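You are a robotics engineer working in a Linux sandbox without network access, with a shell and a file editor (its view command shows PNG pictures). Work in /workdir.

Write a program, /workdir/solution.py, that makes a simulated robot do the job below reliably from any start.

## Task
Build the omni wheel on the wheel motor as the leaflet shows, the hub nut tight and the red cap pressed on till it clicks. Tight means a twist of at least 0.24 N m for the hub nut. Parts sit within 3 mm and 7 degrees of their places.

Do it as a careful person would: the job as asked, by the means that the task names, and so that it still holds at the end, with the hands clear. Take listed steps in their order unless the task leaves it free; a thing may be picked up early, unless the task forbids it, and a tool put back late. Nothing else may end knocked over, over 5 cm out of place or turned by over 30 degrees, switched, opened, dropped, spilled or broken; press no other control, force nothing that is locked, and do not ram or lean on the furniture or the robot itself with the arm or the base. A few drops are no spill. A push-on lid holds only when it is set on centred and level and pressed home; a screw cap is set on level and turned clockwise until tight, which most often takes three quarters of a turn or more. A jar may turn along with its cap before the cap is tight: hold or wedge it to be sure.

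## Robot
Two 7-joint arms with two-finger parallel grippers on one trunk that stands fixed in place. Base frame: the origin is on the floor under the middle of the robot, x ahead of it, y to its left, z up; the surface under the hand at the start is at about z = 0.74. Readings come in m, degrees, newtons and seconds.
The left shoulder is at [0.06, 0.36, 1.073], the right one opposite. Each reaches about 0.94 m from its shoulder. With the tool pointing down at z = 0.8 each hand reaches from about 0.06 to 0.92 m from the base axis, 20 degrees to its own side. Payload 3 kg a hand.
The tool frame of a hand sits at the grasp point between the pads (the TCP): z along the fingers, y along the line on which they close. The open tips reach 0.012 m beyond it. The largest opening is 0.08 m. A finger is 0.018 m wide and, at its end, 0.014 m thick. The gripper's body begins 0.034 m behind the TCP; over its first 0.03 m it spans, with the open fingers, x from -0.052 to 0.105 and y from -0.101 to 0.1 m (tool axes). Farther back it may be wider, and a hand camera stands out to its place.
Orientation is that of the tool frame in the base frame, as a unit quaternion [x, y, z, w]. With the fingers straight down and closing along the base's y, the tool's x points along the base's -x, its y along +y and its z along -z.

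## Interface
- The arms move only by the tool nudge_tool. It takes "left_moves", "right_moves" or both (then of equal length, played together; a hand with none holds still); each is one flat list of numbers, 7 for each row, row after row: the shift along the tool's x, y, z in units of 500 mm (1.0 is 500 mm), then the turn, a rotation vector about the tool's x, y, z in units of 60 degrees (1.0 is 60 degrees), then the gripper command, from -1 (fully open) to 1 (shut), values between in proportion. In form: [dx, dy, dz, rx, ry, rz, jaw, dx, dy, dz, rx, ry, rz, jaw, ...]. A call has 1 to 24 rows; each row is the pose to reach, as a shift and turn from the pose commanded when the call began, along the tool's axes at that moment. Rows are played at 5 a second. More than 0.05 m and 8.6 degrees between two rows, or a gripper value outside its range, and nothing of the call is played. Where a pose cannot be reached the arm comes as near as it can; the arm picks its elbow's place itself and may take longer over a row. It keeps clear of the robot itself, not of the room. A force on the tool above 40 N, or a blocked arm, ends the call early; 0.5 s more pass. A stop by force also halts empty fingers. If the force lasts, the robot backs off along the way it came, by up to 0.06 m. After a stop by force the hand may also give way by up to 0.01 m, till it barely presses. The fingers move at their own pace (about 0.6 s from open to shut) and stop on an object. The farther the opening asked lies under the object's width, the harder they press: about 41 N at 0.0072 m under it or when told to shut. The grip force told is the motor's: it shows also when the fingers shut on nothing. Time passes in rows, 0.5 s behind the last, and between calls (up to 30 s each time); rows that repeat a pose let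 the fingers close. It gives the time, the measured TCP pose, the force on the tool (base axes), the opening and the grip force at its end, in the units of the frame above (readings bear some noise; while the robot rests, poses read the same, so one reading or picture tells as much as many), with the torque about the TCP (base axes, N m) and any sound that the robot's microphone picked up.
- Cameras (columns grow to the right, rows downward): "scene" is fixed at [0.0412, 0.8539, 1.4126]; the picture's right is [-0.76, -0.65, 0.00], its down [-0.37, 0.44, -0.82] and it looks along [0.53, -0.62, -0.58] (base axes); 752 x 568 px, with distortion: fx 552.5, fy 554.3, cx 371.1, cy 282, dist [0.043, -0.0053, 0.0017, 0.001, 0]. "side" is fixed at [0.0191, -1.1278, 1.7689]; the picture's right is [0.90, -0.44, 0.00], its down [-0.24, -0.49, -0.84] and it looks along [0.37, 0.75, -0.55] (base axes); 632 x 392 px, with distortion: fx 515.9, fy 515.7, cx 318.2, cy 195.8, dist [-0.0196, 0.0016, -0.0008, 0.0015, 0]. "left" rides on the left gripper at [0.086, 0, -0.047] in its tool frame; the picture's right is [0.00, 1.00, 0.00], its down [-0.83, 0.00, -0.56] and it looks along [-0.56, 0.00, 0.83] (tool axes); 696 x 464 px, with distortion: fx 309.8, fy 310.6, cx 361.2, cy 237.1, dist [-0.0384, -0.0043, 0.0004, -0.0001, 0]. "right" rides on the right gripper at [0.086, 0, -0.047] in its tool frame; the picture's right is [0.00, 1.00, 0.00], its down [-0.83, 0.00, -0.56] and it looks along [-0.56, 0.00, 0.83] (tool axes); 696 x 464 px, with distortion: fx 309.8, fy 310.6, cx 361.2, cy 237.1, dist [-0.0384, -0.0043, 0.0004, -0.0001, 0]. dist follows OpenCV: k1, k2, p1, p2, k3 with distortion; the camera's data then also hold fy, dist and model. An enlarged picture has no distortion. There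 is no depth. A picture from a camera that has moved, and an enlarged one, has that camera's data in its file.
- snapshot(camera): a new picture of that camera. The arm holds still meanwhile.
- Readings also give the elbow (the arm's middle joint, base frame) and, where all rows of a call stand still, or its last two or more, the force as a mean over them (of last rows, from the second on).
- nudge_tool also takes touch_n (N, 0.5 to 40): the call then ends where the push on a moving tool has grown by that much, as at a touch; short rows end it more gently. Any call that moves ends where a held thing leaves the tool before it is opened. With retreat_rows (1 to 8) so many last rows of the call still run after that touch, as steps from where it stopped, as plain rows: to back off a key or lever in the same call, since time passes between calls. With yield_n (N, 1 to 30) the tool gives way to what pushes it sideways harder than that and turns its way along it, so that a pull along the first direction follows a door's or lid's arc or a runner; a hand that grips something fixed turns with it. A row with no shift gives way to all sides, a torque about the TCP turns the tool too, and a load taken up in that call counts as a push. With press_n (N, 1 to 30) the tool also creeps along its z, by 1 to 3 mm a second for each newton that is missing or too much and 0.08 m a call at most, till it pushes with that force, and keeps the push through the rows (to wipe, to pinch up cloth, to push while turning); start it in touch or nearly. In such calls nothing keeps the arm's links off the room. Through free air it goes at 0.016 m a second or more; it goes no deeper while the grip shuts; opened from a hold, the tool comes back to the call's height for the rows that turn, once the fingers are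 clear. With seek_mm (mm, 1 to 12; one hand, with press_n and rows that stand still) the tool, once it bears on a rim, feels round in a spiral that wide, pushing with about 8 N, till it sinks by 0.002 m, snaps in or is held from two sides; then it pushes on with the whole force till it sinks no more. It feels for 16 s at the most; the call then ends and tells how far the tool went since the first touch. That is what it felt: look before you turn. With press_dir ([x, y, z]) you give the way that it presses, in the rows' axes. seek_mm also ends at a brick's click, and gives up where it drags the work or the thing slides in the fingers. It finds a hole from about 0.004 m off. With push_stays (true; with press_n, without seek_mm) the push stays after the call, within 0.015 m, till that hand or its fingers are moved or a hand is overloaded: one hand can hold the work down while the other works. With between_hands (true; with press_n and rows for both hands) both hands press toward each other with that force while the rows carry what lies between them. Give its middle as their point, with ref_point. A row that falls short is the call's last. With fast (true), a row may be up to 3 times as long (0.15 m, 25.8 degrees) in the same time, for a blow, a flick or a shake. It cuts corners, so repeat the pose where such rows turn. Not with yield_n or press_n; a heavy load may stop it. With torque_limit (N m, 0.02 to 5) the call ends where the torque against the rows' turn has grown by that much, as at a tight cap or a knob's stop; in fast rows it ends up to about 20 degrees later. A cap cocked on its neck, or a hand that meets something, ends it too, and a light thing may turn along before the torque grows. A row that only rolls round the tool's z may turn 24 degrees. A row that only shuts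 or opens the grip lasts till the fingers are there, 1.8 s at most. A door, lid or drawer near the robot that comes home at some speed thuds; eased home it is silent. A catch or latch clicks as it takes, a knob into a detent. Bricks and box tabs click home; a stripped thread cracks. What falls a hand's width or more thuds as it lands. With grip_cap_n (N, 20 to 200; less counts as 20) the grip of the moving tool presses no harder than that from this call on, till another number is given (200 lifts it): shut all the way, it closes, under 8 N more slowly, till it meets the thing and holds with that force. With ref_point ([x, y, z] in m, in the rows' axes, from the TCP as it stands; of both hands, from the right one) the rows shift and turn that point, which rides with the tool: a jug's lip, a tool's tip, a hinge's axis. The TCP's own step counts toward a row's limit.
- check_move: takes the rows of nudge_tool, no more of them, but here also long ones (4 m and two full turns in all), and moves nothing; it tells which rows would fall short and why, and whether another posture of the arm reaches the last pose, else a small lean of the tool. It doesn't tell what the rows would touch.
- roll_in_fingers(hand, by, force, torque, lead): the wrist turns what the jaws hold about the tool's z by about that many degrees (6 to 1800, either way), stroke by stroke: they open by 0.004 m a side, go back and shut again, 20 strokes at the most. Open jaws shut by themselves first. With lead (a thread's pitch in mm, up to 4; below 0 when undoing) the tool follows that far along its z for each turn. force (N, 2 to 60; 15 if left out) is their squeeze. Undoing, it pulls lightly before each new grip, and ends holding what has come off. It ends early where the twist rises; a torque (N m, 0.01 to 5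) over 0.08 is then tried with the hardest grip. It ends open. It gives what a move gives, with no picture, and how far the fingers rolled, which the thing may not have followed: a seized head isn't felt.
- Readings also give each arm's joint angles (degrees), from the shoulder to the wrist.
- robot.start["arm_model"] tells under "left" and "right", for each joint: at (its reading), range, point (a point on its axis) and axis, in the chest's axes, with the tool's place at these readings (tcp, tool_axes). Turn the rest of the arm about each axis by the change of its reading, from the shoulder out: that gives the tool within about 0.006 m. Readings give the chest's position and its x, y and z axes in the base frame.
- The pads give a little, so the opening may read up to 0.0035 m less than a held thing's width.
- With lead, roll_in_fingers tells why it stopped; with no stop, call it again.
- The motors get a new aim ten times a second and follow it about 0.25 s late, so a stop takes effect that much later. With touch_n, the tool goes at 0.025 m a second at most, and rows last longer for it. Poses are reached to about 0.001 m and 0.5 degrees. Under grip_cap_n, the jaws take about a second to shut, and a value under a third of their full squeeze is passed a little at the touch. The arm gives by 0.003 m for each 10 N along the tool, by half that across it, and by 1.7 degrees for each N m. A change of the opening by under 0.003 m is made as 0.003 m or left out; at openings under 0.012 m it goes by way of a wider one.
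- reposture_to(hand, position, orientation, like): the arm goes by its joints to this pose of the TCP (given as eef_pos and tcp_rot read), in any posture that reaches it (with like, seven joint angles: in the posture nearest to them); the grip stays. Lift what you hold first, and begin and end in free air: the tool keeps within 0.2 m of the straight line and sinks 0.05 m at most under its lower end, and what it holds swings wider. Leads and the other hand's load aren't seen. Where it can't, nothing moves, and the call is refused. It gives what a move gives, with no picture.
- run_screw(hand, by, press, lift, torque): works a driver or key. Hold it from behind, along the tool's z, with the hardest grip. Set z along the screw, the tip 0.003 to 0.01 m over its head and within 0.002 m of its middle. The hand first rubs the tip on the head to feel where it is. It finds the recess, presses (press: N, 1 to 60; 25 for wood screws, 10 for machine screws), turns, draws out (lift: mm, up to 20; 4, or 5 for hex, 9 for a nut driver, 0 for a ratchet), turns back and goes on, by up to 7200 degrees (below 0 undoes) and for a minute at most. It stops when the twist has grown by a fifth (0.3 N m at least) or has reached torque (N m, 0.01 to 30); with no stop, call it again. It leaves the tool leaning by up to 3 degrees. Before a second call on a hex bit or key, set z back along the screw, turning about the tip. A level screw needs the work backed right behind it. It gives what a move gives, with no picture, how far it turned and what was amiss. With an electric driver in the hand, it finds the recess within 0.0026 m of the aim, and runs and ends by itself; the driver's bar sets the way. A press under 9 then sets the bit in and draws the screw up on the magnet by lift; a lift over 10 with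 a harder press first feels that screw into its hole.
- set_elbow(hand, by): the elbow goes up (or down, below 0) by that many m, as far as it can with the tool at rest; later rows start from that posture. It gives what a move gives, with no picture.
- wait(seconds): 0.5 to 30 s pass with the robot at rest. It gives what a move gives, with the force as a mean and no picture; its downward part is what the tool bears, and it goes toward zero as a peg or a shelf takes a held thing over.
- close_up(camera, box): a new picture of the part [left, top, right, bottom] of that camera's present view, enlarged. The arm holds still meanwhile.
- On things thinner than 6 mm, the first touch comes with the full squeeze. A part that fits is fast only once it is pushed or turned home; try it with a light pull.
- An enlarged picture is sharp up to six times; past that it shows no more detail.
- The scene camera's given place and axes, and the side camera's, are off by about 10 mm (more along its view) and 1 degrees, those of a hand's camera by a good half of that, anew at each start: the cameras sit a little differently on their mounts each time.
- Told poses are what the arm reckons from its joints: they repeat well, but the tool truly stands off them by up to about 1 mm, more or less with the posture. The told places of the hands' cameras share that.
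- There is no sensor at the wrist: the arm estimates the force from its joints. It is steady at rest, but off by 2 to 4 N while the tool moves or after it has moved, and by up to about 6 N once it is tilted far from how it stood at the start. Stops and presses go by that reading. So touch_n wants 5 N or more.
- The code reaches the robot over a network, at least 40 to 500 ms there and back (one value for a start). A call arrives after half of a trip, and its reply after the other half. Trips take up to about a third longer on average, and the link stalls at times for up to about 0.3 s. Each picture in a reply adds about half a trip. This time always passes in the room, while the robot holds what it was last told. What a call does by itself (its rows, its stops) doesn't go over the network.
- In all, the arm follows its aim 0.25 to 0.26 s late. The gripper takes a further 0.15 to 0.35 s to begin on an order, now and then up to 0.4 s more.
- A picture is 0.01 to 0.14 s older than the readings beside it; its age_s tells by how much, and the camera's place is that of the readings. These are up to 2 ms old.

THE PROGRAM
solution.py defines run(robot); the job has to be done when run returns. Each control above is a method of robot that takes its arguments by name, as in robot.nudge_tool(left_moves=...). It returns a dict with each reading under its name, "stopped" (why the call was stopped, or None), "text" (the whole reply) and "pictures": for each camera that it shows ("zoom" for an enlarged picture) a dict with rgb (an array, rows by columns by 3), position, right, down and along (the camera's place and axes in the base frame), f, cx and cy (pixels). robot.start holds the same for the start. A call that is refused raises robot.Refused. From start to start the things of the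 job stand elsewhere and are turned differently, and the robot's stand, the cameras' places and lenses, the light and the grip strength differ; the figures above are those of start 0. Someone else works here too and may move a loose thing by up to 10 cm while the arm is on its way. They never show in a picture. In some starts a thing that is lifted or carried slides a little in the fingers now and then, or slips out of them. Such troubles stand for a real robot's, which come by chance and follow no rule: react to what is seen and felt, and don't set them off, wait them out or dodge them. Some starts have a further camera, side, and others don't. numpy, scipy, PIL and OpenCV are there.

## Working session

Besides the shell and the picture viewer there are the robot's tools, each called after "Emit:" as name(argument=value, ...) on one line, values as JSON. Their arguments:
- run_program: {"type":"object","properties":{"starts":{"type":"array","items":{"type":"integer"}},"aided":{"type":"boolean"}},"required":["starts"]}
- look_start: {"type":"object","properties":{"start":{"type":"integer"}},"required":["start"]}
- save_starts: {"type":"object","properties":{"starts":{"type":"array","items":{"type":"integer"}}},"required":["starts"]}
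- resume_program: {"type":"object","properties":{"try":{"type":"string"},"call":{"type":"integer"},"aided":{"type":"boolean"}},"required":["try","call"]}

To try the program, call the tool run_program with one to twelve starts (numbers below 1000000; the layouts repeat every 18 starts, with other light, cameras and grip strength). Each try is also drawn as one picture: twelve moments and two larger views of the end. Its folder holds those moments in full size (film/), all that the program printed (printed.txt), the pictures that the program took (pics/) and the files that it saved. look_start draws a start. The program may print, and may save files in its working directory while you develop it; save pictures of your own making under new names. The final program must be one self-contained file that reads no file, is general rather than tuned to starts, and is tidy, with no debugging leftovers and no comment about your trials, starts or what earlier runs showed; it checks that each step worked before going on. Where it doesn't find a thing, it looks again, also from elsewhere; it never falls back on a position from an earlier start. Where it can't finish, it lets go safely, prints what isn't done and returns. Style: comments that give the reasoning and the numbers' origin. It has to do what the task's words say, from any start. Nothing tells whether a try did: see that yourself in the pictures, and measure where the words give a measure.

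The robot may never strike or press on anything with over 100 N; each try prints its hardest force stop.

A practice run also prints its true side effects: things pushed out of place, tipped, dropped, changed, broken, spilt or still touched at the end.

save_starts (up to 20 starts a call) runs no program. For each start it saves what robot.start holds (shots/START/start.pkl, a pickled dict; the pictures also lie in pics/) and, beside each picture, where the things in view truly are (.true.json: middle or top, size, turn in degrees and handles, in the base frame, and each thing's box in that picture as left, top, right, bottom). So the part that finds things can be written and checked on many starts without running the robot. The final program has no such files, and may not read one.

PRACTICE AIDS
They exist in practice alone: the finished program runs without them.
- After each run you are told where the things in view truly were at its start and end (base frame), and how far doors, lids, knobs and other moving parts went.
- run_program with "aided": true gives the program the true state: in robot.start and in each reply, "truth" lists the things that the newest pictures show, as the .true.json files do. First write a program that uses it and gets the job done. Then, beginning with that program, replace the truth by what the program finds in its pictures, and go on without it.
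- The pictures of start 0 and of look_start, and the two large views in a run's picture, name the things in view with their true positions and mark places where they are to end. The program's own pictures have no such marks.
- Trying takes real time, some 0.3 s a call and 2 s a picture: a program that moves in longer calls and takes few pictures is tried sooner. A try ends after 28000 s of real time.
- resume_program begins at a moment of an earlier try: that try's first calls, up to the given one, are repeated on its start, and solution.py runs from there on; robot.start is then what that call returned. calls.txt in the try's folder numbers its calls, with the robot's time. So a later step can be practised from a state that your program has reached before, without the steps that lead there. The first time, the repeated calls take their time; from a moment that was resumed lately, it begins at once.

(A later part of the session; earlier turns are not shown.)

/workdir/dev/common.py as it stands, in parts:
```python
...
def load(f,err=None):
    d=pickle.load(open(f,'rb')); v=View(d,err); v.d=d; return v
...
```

View /workdir/dev/s.png

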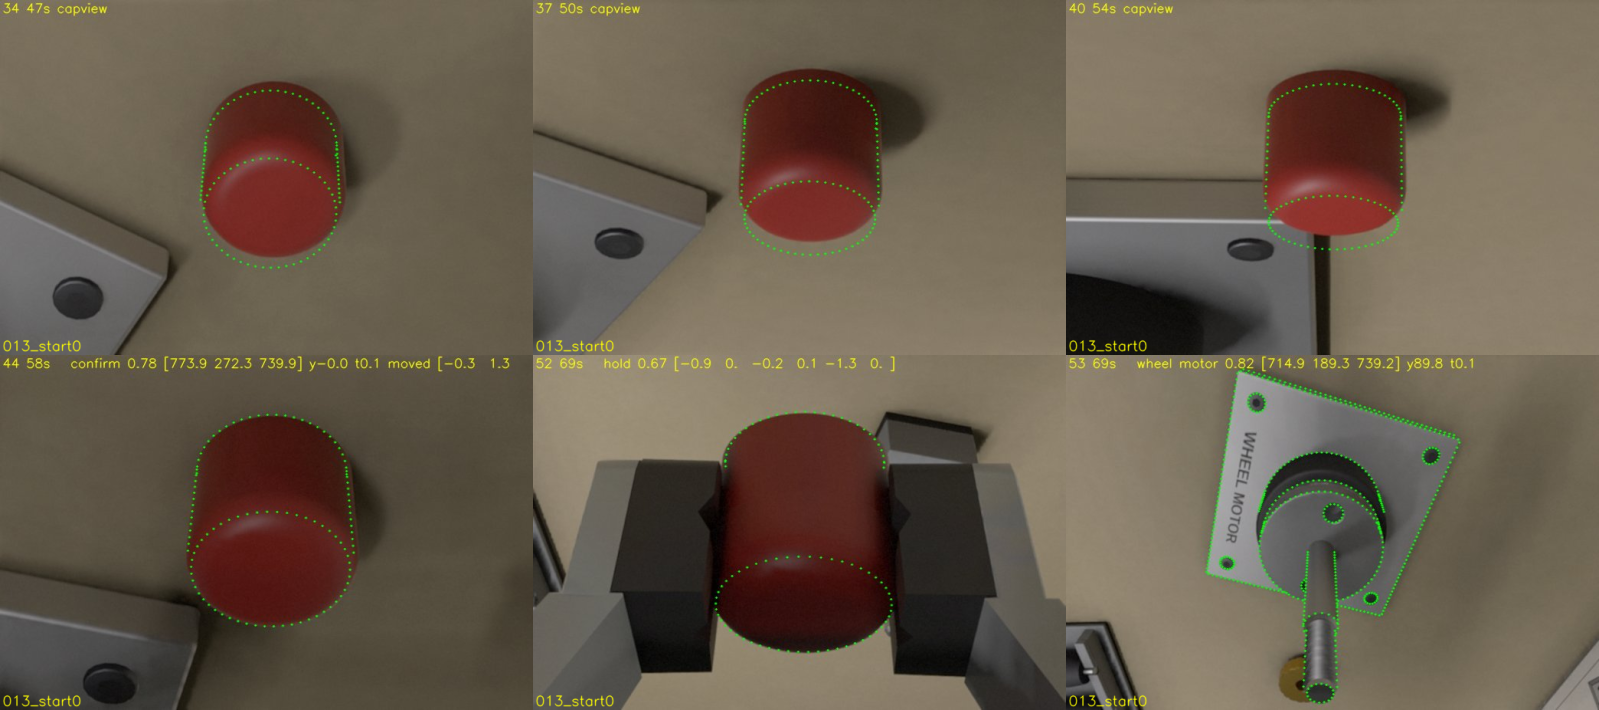

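```bash
cd /workdir; python3 - <<'E'
import pickle
log=pickle.load(open('/workdir/runs/013_start0/log.pkl','rb'))
for n,kw,r in log[-5:]:
    print(n,{k:(len(v)//7, [round(x*500,1) for x in v[2::7]]) if 'moves' in k else v for k,v in kw.items()}); print([ (k,r[k]) for k in r if k.startswith('left_') and 'joint' not in k and 'elbow' not in k],r['stopped'],r['clock'])
print(log[-4][2].keys()); print(log[-4][2]['text'][-400:])
E
```

```text
nudge_tool {'left_moves': (2, [4.1, 8.2])}
[('left_eef_pos', [0.7149, 0.1889, 0.8961]), ('left_tcp_rot', [0.61, 0.792, 0.008, -0.009]), ('left_contact_force', [1.3, 0.8, 1.2]), ('left_moment', [-0.02, 0.1, 0.02]), ('left_opening', 0.0208), ('left_gripper_force', 41.1)] None 72.1
nudge_tool {'left_moves': (9, [4.6, 9.2, 13.8, 15.1, 16.5, 17.8, 19.1, 20.5, 21.8]), 'touch_n': 8}
[('left_eef_pos', [0.7151, 0.1895, 0.8833]), ('left_tcp_rot', [0.611, 0.792, 0.006, -0.01]), ('left_contact_force', [-1.0, 3.5, -0.6]), ('left_moment', [-0.25, 0.03, 0.04]), ('left_opening', 0.0208), ('left_gripper_force', 40.8)] stopped in row 7 (left hand): the force on the tool changed by as much as was asked; the commanded pose now lies on the row's line, as far along as the tool got 74.2
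nudge_tool {'left_moves': (10, [0.0, 0.0, 0.0, 0.0, 0.0, 0.0, 0.0, 0.0, 0.0, 0.0]), 'press_n': 28, 'press_dir': [-0.023155305025076924, 0.0027140431748709174, 0.9997281959707053]}
[('left_eef_pos', [0.7152, 0.1895, 0.883]), ('left_tcp_rot', [0.613, 0.79, 0.009, -0.002]), ('left_contact_force', [-13.8, 7.7, 28.0]), ('left_mean force', [-11.8, 6.9, 24.36]), ('left_moment', [-0.32, -0.07, 0.07]), ('left_opening', 0.0208), ('left_gripper_force', 40.9)] None 76.9
nudge_tool {'left_moves': (2, [0.0, 0.0])}
[('left_eef_pos', [0.7151, 0.1896, 0.8831]), ('left_tcp_rot', [0.613, 0.79, 0.007, 0.0]), ('left_contact_force', [-0.4, 2.5, 1.8]), ('left_mean force', [-0.66, 2.55, 1.7]), ('left_moment', [-0.12, -0.26, 0.15]), ('left_opening', 0.0258), ('left_gripper_force', 0.0)] None 79.0
nudge_tool {'left_moves': (3, [-13.3, -26.7, -40.0])}
[('left_eef_pos', [0.715, 0.1903, 0.9082]), ('left_tcp_rot', [0.613, 0.79, 0.008, -0.007]), ('left_contact_force', [1.5, 1.2, -0.7]), ('left_moment', [0.06, 0.11, -0.03]), ('left_opening', 0.0258), ('left_gripper_force', 0.2)] None 80.3
dict_keys(['stopped', 'text', 'clock', 'left_eef_pos', 'left_tcp_rot', 'left_contact_force', 'left_moment', 'left_opening', 'left_gripper_force', 'left_joint angles', 'left_elbow', 'right_eef_pos', 'right_tcp_rot', 'right_contact_force', 'right_moment', 'right_opening', 'right_gripper_force', 'right_joint angles', 'right_elbow', "left joints allow a turn about the tool's z of", 'chest position', 'chest axes', 'heard', 'stopped in row 7 (left hand)', 'pictures'])
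7.9, -15.6, 70.0, 1.8]
right_elbow: [-0.085, -0.3779, 1.3648]
left joints allow a turn about the tool's z of: [170.0, -200.0]
chest position: [-0.0, 0.0001, 1.073]
chest axes: [[1.0, 0.0, 0.0], [0.0, 1.0, 0.0], [0.0, 0.0, 1.0]]
heard: snap
stopped in row 7 (left hand): the force on the tool changed by as much as was asked; the commanded pose now lies on the row's line, as far along as the tool got
```

View /workdir/runs/013_start0/film.png

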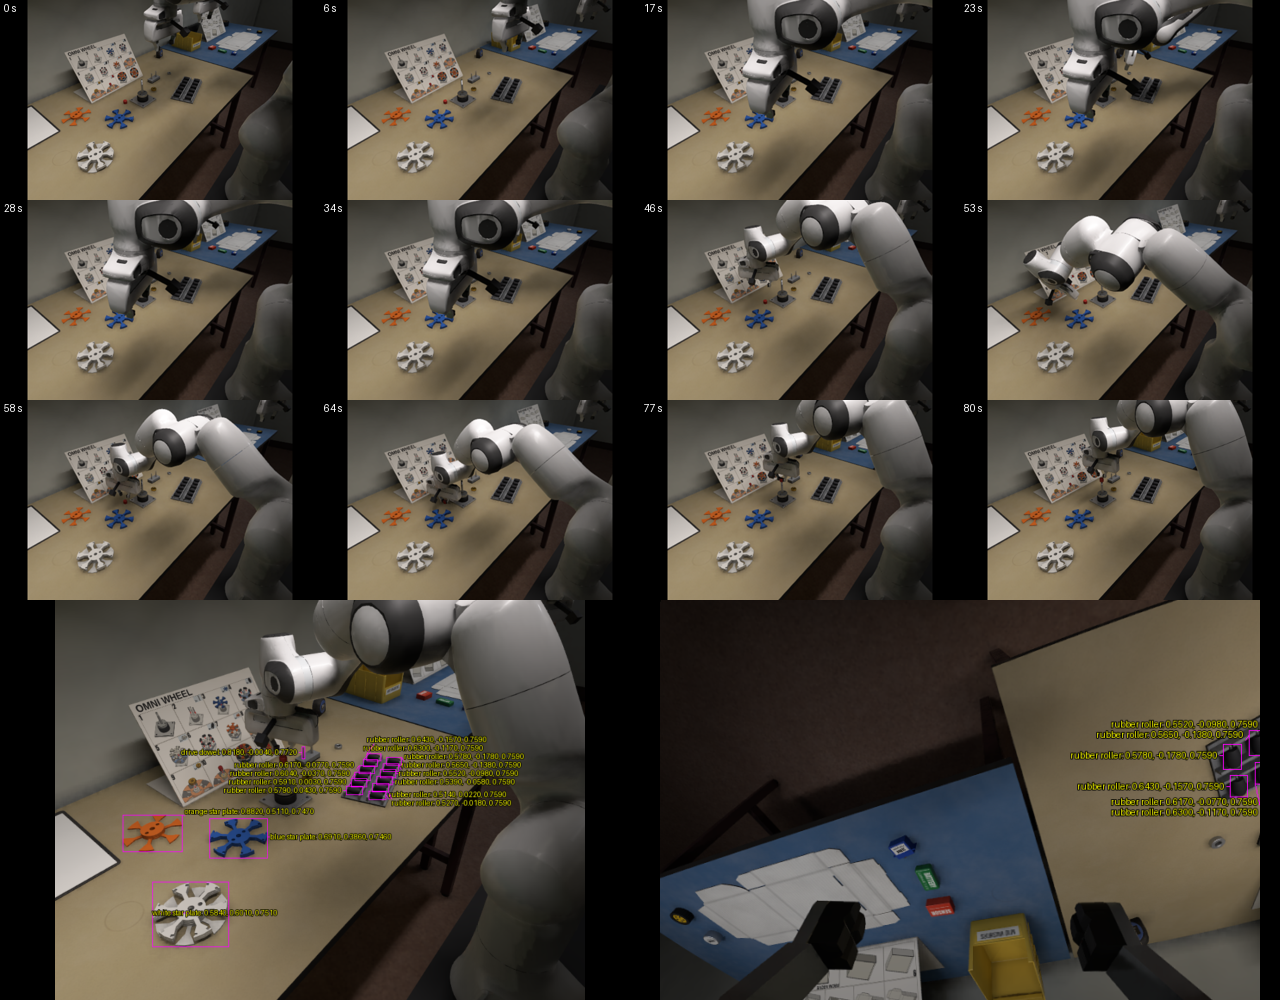

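```bash
cd /workdir; cat > solution.py <<'E'
def run(robot):
    def p(t,r): print(t,r['clock'],r['left_eef_pos'],r['left_contact_force'],r['left_opening'],r['stopped'],r.get('heard'))
    def mv(zs,j,**k): return robot.nudge_tool(left_moves=[x for z in zs for x in (0,0,z/500,0,0,0,j)],**k)
    p('start',robot.start)
    p('wait',robot.wait(seconds=1))
    p('up2',mv([-2],1)); p('wait',robot.wait(seconds=1))
    p('open',mv([0,0],0.3)); p('wait',robot.wait(seconds=1))
    p('up2',mv([-2],0.3)); p('wait',robot.wait(seconds=1))
    p('up30',mv([-10,-20,-30],0.3)); p('wait',robot.wait(seconds=1))
    p('up30',mv([-10,-20,-30],1)); p('wait',robot.wait(seconds=1))
    p('touch',mv(list(range(5,80,5)),1,touch_n=8));p('wait',robot.wait(seconds=1))
    p('press',mv([0]*8,1,press_n=25))
    p('up',mv([-10,-20,-30],1));p('wait',robot.wait(seconds=1))
E
```

```text
(no output)
```

Emit:
resume_program(try="013_start0", call=57)

```text
start 0: the program ran to its end; ended at 104 s after 16 calls; force stops 0; side effects: none; picture: runs/014_start0/film.png
truly, at the start (base frame, m): blue star plate middle [0.691, 0.386, 0.746], turned 96.0 degrees; white star plate middle [0.584, 0.601, 0.751], turned -107.0 degrees; orange star plate middle [0.882, 0.511, 0.747], turned -74.0 degrees; rubber roller middle [0.514, 0.022, 0.759], turned 18.0 degrees; rubber roller middle [0.527, -0.018, 0.759], turned 18.0 degrees; rubber roller middle [0.539, -0.058, 0.759], turned 18.0 degrees; rubber roller middle [0.552, -0.098, 0.759], turned 18.0 degrees; rubber roller middle [0.565, -0.138, 0.759], turned 18.0 degrees; rubber roller middle [0.578, -0.178, 0.759], turned 18.0 degrees; rubber roller middle [0.579, 0.043, 0.759], turned 18.0 degrees; rubber roller middle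 [0.591, 0.003, 0.759], turned 18.0 degrees; rubber roller middle [0.604, -0.037, 0.759], turned 18.0 degrees; rubber roller middle [0.617, -0.077, 0.759], turned 18.0 degrees; rubber roller middle [0.63, -0.117, 0.759], turned 18.0 degrees; rubber roller middle [0.643, -0.157, 0.759], turned 18.0 degrees; drive dowel middle [0.818, -0.004, 0.772], turned -89.0 degrees
truly, at the end (base frame, m): blue star plate middle [0.691, 0.386, 0.746], turned 96.0 degrees; white star plate middle [0.584, 0.601, 0.751], turned -107.0 degrees; orange star plate middle [0.882, 0.511, 0.747], turned -74.0 degrees; rubber roller middle [0.514, 0.022, 0.759], turned 18.0 degrees; rubber roller middle [0.527, -0.018, 0.759], turned 18.0 degrees; rubber roller middle [0.539, -0.058, 0.759], turned 18.0 degrees; rubber roller middle [0.552, -0.098, 0.759], turned 18.0 degrees; rubber roller middle [0.565, -0.138, 0.759], turned 18.0 degrees; rubber roller middle [0.578, -0.178, 0.759], turned 18.0 degrees; rubber roller middle [0.579, 0.043, 0.759], turned 18.0 degrees; rubber roller middle [0.591, 0.003, 0.759], turned 18.0 degrees; rubber roller middle [0.604, -0.037, 0.759], turned 18.0 degrees; rubber roller middle [0.617, -0.077, 0.759], turned 18.0 degrees; rubber roller middle [0.63, -0.117, 0.759], turned 18.0 degrees; rubber roller middle [0.643, -0.157, 0.759], turned 18.0 degrees; drive dowel middle [0.818, -0.004, 0.772], turned -89.0 degrees
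start 76.9 [0.7151, 0.1896, 0.883] [-13.8, 7.7, 28.0] 0.0208 None None
wait 78.5 [0.7151, 0.1896, 0.8829] [-13.2, 7.3, 27.3] 0.0206 None None
up2 79.4 [0.7151, 0.1895, 0.8829] [-12.0, 7.1, 24.3] 0.0206 None None
wait 81.1 [0.7151, 0.1895, 0.8828] [-12.1, 7.0, 24.1] 0.0206 None None
open 83.2 [0.7151, 0.1896, 0.8829] [0.1, 3.0, 1.6] 0.0277 None None
wait 84.9 [0.7151, 0.1896, 0.8828] [0.1, 2.9, 1.6] 0.0277 None None
up2 86.5 [0.7151, 0.19, 0.8721] [0.5, 0.6, -0.9] 0.0277 None None
wait 88.2 [0.7142, 0.1906, 0.8721] [-0.4, 0.4, -1.2] 0.0277 None None
up30 89.5 [0.7147, 0.1897, 0.9023] [1.0, 3.2, -0.3] 0.0277 None None
wait 91.2 [0.7147, 0.1896, 0.9024] [1.0, 3.2, 0.0] 0.0277 None None
up30 92.4 [0.715, 0.1895, 0.9323] [0.8, 0.7, 0.7] 0.0 None None
wait 94.1 [0.7149, 0.1894, 0.9322] [0.7, 0.7, 0.8] 0.0 None None
touch 96.5 [0.715, 0.1901, 0.8992] [2.1, 1.3, 2.6] 0.0 stopped in row 9 (left hand): the force on the tool changed by as much as was asked; the commanded pose now lies on the row's line, as far along as the tool got None
wait 98.2 [0.715, 0.1901, 0.8992] [2.0, 1.2, 2.5] 0.0 None None
press 100.5 [0.7153, 0.1903, 0.899] [-7.5, 4.6, 25.8] 0.0 None None
up 101.8 [0.7151, 0.1899, 0.916] [0.7, 1.0, 1.3] 0.0 None None
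wait 103.5 [0.715, 0.1897, 0.916] [0.6, 1.5, 1.2] 0.0 None None
```

```bash
cd /workdir; grep -v holds runs/011_start0/notes.txt | tail -32; python3 - <<'E'
import pickle
log=pickle.load(open('/workdir/runs/011_start0/log.pkl','rb'))
for i,(n,kw,r) in enumerate(log):
    if i>22: print(i,n,{k:(len(v)//7) if 'moves' in k else v for k,v in kw.items()},[ (k,r[k]) for k in r if k.startswith('left_') and 'joint' not in k and 'elbow' not in k])
E
```

```text
9 389s   grip 32.5 41.4 [-0.3 -1.2  0.7] [1.  0.8 4.2]
13 395s   hold 0.83 [-0.1  0.  -0.4  0.1 -0.5 -0. ]
14 395s   wheel orange plate 0.77 [715.4 189.8 825.7] y89.8 t0.0
15 397s   above [0.4 0.2 0.3] [ 0.7  1.  -0.8]
16 398s   above [-0.1  0.7  0.8] [ 0.2  1.4 -0.7]
17 400s    TEXT stopped in row 6 (left hand): touch
17 400s   in [ 0.4 -0.9 10. ] [-0.5  2.9  3.4]
18 442s    TEXT fingers rolled: 540.0 | strokes: 5
18 442s   roll None [-0.4 -0.1  8.5] [0.1 2.1 0.8] [-0.15 -0.06 -0.09] 0.0506
19 442s   nut at [714.9 189.4 857.6] y-59.8 t0.4 0.8011363636363636
20 486s    TEXT fingers rolled: 540.0 | strokes: 5
20 486s   roll None [-0.4 -0.   7.6] [0.7 2.8 0.1] [-0.26  0.11 -0.2 ] 0.0506
21 486s   nut at [715.  189.4 855.2] y-59.8 t0.1 0.7897727272727273
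22 529s    TEXT fingers rolled: 540.0 | strokes: 5
22 529s   roll None [-0.2 -0.7  6.5] [ 0.1  3.1 -0.1] [-0.22 -0.02 -0.11] 0.0507
23 529s   nut at [714.9 189.3 853. ] y-59.8 t0.1 0.7840909090909091
24 572s    TEXT fingers rolled: 540.0 | strokes: 5
24 572s   roll None [-0.4 -0.4  4.9] [ 0.2  1.1 -0.2] [-0.17 -0.03  0.08] 0.0507
25 572s   nut at [715.  189.5 850.6] y-59.8 t0.0 0.7897727272727273
26 587s    TEXT fingers rolled: 2.0 | strokes: 2 | stopped: the twist at the wrist rose to the torque asked for
26 587s   roll the twist at the wrist rose to the torque asked for [-0.3 -0.5  4.8] [-0.3  2.5 -0.4] [-0.16 -0.1   0.08] 0.0507
27 587s   nut at [715.2 189.4 850.5] y-59.8 t0.3 0.7873563218390804
29 590s === checkpoint
29 590s CRASH ^^^^^^^^^^^^^^^^^^^^^^^^^^^^^^^^^^^^^^^^^^^^^^^^^^^^^^^^^^^^^^^^^^^^^^^^^^^^^^^^^^^^^^^^^^^^^^^^^^^^^^^^^^^^^^^^^^^^^^^^^^^^^^^^^^^^^^^^^^^^^^^^^^^^^^^^^^^^^^^^^^^^^^^^^^^^^^^^^^^^^^^^^^^^^^^^^^^^^^^^^^^^^^^^^^^^^^^^^^^^^^^^^^^^^^^^^^^^^^^^^^^^^^^^^^^^^^^^^^^^^^^^^^^^^^^^^^^^^^^^^^^^^^^^^^^^^^^^^^^^^^^^^^^^^^^^^^^^^^^^^^^^^^^^^^^^^^^^^^^^^^^^^^^^^^^^^^^^^^^^^^^^^^^^^^^^^^^^^^^^^^^^^^^^^^^^^^^^^^^^^^^^^^^^^^^^^^^^^^^^^^^^^^^^^^^^^^^^^^^^^^^^^^^^^^^^^^^^^^^^^^^^^^^^^^^^^^^^^^^^^^^^^^^^^^^^^^^^^^^^^^^^^^^^^^^^^^^^^^^^^^^^^^^^^^^^^^^^^^^^^^^^^^^^^^^^^^^^^^^^^^^^^^^^^^^^^^^^^^^^^^^^^^^^^^^^^^^^^^^^^^^^^^^^^^^^^^^^^^^^^^^^^^^^^^^^^^^^^^^^^^^^^^^^^^^^^^^^^^^^
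  File "solution.py", line 1426, in go_on
    b.add('cap')
    ~~~~~^^^^^^^
  File "solution.py", line 1408, in add
    raise Trouble(f"no hand can bring the {kind} to its place")
<run_path>.Trouble: no hand can bring the cap to its place

29 590s real 202 cpu 3 {'nudge_tool': [13, 19.8], 'check_move': [1, 0.2], 'wait': [2, 1.5], 'close_up': [8, 10.0], 'roll_in_fingers': [5, 167.8]}
23 close_up {'camera': 'left', 'box': [229, 301, 473, 464]} []
24 roll_in_fingers {'hand': 'left', 'by': 540, 'force': 25, 'torque': 0.3, 'lead': 2} [('left_eef_pos', [0.7149, 0.1888, 0.8684]), ('left_tcp_rot', [0.513, 0.858, 0.025, 0.012]), ('left_contact_force', [0.2, 1.1, -0.2]), ('left_mean force', [0.29, 1.07, -0.11]), ('left_moment', [-0.17, -0.03, 0.08]), ('left_opening', 0.0507), ('left_gripper_force', 0.0)]
25 close_up {'camera': 'left', 'box': [229, 301, 473, 464]} []
26 roll_in_fingers {'hand': 'left', 'by': 540, 'force': 25, 'torque': 0.3, 'lead': 2} [('left_eef_pos', [0.715, 0.1887, 0.8683]), ('left_tcp_rot', [0.623, 0.782, 0.021, 0.002]), ('left_contact_force', [-0.3, 2.5, -0.4]), ('left_mean force', [-0.28, 2.42, -0.31]), ('left_moment', [-0.16, -0.1, 0.08]), ('left_opening', 0.0507), ('left_gripper_force', 0.0)]
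27 close_up {'camera': 'left', 'box': [234, 302, 476, 464]} []
28 nudge_tool {'left_moves': 2} [('left_eef_pos', [0.715, 0.1887, 0.8683]), ('left_tcp_rot', [0.623, 0.782, 0.021, 0.002]), ('left_contact_force', [-0.4, 2.5, -0.3]), ('left_mean force', [-0.35, 2.5, -0.3]), ('left_moment', [-0.17, -0.11, 0.08]), ('left_opening', 0.0387), ('left_gripper_force', 0.1)]
29 nudge_tool {'left_moves': 3} [('left_eef_pos', [0.7142, 0.1884, 0.9083]), ('left_tcp_rot', [0.623, 0.782, 0.021, 0.002]), ('left_contact_force', [0.3, 1.3, -1.3]), ('left_moment', [-0.07, 0.09, 0.08]), ('left_opening', 0.0387), ('left_gripper_force', 0.1)]
```

```bash
cd /workdir; cat > solution.py <<'E'
import numpy as np
def run(robot):
    def p(t,r):
        q=r['left_tcp_rot']; print(t,'%.1f'%np.degrees(2*np.arctan2(q[0],q[1])),r['left_moment'][2],r['left_contact_force'],r['left_gripper_force'],r['stopped'] or '',r.get('heard',''))
    def mv(ds,j,**k): return robot.nudge_tool(left_moves=[x for d in ds for x in (0,0,0,0,0,d/60,j)],**k)
    p('start',robot.start)
    p('shut',mv([0,0],1,grip_cap_n=200))
    for i in range(24): p('%d'%i,mv([0.5 if i<12 else 2]*2,1))
    p('open',mv([0,0],-0.2))
    for i in range(3): p('free',mv([2,2],-0.2))
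    for i in range(3): p('freeback',mv([-2,-2],-0.2))
E
```

```text
(no output)
```

Emit:
resume_program(try="011_start0", call=285)

```text
start 0: the program ran to its end; ended at 447 s after 32 calls; force stops 0; side effects: none; picture: runs/015_start0/film.png
truly, at the start (base frame, m): blue star plate middle [0.691, 0.386, 0.746], turned 96.0 degrees; white star plate middle [0.584, 0.601, 0.751], turned -107.0 degrees; orange star plate middle [0.882, 0.511, 0.747], turned -74.0 degrees; rubber roller middle [0.514, 0.022, 0.759], turned 18.0 degrees; rubber roller middle [0.527, -0.018, 0.759], turned 18.0 degrees; rubber roller middle [0.539, -0.058, 0.759], turned 18.0 degrees; rubber roller middle [0.552, -0.098, 0.759], turned 18.0 degrees; rubber roller middle [0.565, -0.138, 0.759], turned 18.0 degrees; rubber roller middle [0.578, -0.178, 0.759], turned 18.0 degrees; rubber roller middle [0.579, 0.043, 0.759], turned 18.0 degrees; rubber roller middle [0.591, 0.003, 0.759], turned 18.0 degrees; rubber roller middle [0.604, -0.037, 0.759], turned 18.0 degrees; rubber roller middle [0.617, -0.077, 0.759], turned 18.0 degrees; rubber roller middle [0.63, -0.117, 0.759], turned 18.0 degrees; rubber roller middle [0.643, -0.157, 0.759], turned 18.0 degrees; drive dowel middle [0.818, -0.004, 0.772], turned -89.0 degrees
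truly, at the end (base frame, m): blue star plate middle [0.715, 0.19, 0.798], turned 90.0 degrees; white star plate middle [0.715, 0.19, 0.815], turned -90.0 degrees; orange star plate middle [0.715, 0.19, 0.833], turned -90.0 degrees; rubber roller middle [0.684, 0.243, 0.801], turned 30.0 degrees; rubber roller middle [0.653, 0.19, 0.801], turned 89.0 degrees; rubber roller middle [0.539, -0.058, 0.759], turned 18.0 degrees; rubber roller middle [0.552, -0.098, 0.759], turned 18.0 degrees; rubber roller middle [0.565, -0.138, 0.759], turned 18.0 degrees; rubber roller middle [0.578, -0.178, 0.759], turned 18.0 degrees; rubber roller middle [0.662, 0.221, 0.823], turned 59.0 degrees; rubber roller middle [0.715, 0.251, 0.823], turned 0.0 degrees; rubber roller middle [0.604, -0.037, 0.759], turned 18.0 degrees; rubber roller middle [0.617, -0.077, 0.759], turned 18.0 degrees; rubber roller middle [0.63, -0.117, 0.759], turned 18.0 degrees; rubber roller middle [0.643, -0.157, 0.759], turned 18.0 degrees; drive dowel middle [0.718, 0.275, 0.744], turned -179.0 degrees
start 60.3 0.1 [0.2, 2.9, 2.6] 32.4  
shut 60.3 0.1 [0.1, 2.9, 2.7] 32.0  
0 60.9 0.08 [0.3, 2.6, 2.2] 31.8  
1 61.3 -0.04 [0.6, 2.5, 2.7] 32.2  
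2 61.8 -0.02 [0.7, 2.4, 3.0] 31.6  
3 62.4 0.01 [-0.2, 1.9, 2.4] 32.5  
4 62.9 -0.05 [0.3, 1.6, 2.2] 32.1  
5 63.3 0.05 [1.6, 2.6, 1.8] 31.9  
6 63.8 -0.11 [2.0, 2.5, 2.2] 31.7  
7 64.4 -0.18 [1.3, 1.9, 2.8] 32.2  
8 64.8 -0.14 [1.4, 1.8, 2.4] 31.5  
9 65.3 -0.14 [0.9, 1.3, 2.1] 31.2  
10 65.8 -0.05 [0.0, 1.5, 2.3] 32.4  
11 66.3 -0.08 [0.4, 1.6, 2.7] 32.0  
12 68.1 0.1 [-0.7, 2.0, 2.0] 31.9  
13 70.0 -0.03 [0.4, 3.0, 3.0] 31.7  
14 72.2 -0.05 [0.0, 2.5, 0.9] 32.0  
15 74.2 0.0 [0.1, 0.9, 2.1] 32.2  
16 76.0 -0.09 [0.0, 1.3, 1.4] 31.4  
17 78.1 0.07 [1.7, 1.7, 0.2] 31.9  
18 79.9 0.08 [2.2, 1.4, 0.4] 31.8  
19 82.1 0.04 [1.0, 1.9, -0.1] 31.6  
20 84.1 0.07 [-0.1, 2.1, 0.1] 32.0  
21 86.0 0.11 [-0.3, 1.5, 0.0] 32.3  
22 88.2 -0.16 [0.1, 2.1, 0.0] 31.5  
23 90.2 0.0 [1.0, 2.6, 0.2] 31.9  
open 90.2 -0.01 [1.1, 2.7, 0.1] 0.0  
free 91.9 -0.04 [1.8, 2.3, 0.8] 0.0  
free 94.0 -0.11 [1.4, 1.9, 0.6] 0.1  
free 96.0 0.09 [1.1, 1.2, 1.5] 0.1  
freeback 94.4 0.02 [0.6, 0.9, 1.3] 0.1  
freeback 92.4 -0.06 [-0.3, 2.9, 0.5] 0.0  
freeback 90.2 -0.03 [1.5, 1.3, 0.4] 0.1
```

```bash
cd /workdir; wc -l runs/011_start0/calls.txt; sed -n '274,290p' runs/011_start0/calls.txt | cut -c1-260; tail -22 runs/011_start0/calls.txt | cut -c1-260
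```

```text
287 runs/011_start0/calls.txt
274 397.7 s nudge_tool
275 399.7 s nudge_tool
276 441.7 s roll_in_fingers
277 441.9 s close_up
278 485.5 s roll_in_fingers
279 485.7 s close_up
280 529.0 s roll_in_fingers
281 529.1 s close_up
282 572.1 s roll_in_fingers
283 572.3 s close_up
284 586.6 s roll_in_fingers
285 586.8 s close_up
286 588.3 s nudge_tool
287 589.6 s nudge_tool
266 387.6 s nudge_tool
267 389.1 s nudge_tool
268 390.6 s nudge_tool
269 393.6 s nudge_tool
270 394.7 s wait
271 394.9 s close_up
272 395.2 s close_up
273 396.6 s nudge_tool
274 397.7 s nudge_tool
275 399.7 s nudge_tool
276 441.7 s roll_in_fingers
277 441.9 s close_up
278 485.5 s roll_in_fingers
279 485.7 s close_up
280 529.0 s roll_in_fingers
281 529.1 s close_up
282 572.1 s roll_in_fingers
283 572.3 s close_up
284 586.6 s roll_in_fingers
285 586.8 s close_up
286 588.3 s nudge_tool
287 589.6 s nudge_tool
```

```bash
cd /workdir; wc -l runs/015_start0/calls.txt; sed -n '255,290p' runs/015_start0/calls.txt | tr '\n' ';'; ls runs/015_start0 runs/011_start0
```

```text
317 runs/015_start0/calls.txt
255 364.0 s nudge_tool;256 365.3 s nudge_tool;257 370.6 s nudge_tool;258 370.9 s close_up;259 377.6 s nudge_tool;260 377.8 s check_move;261 381.6 s nudge_tool;262 382.8 s wait;263 382.9 s close_up;264 384.5 s nudge_tool;265 385.8 s nudge_tool;266 387.6 s nudge_tool;267 389.1 s nudge_tool;268 390.6 s nudge_tool;269 392.1 s nudge_tool;270 393.2 s wait;271 393.4 s close_up;272 393.7 s close_up;273 395.1 s nudge_tool;274 396.2 s nudge_tool;275 399.3 s nudge_tool;276 401.4 s roll_in_fingers;277 401.6 s close_up;278 404.0 s roll_in_fingers;279 404.2 s close_up;280 406.6 s roll_in_fingers;281 406.8 s close_up;282 409.2 s roll_in_fingers;283 409.4 s close_up;284 411.9 s roll_in_fingers;285 412.0 s close_up;286 413.2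 s nudge_tool;287 414.3 s nudge_tool;288 415.6 s nudge_tool;289 416.6 s nudge_tool;290 417.7 s nudge_tool;runs/011_start0:
calls.txt
cp.pkl
film
film.png
log.pkl
notes.txt
pics
printed.txt
seen.pkl
solution.py

runs/015_start0:
calls.txt
film
film.png
pics
printed.txt
solution.py
```

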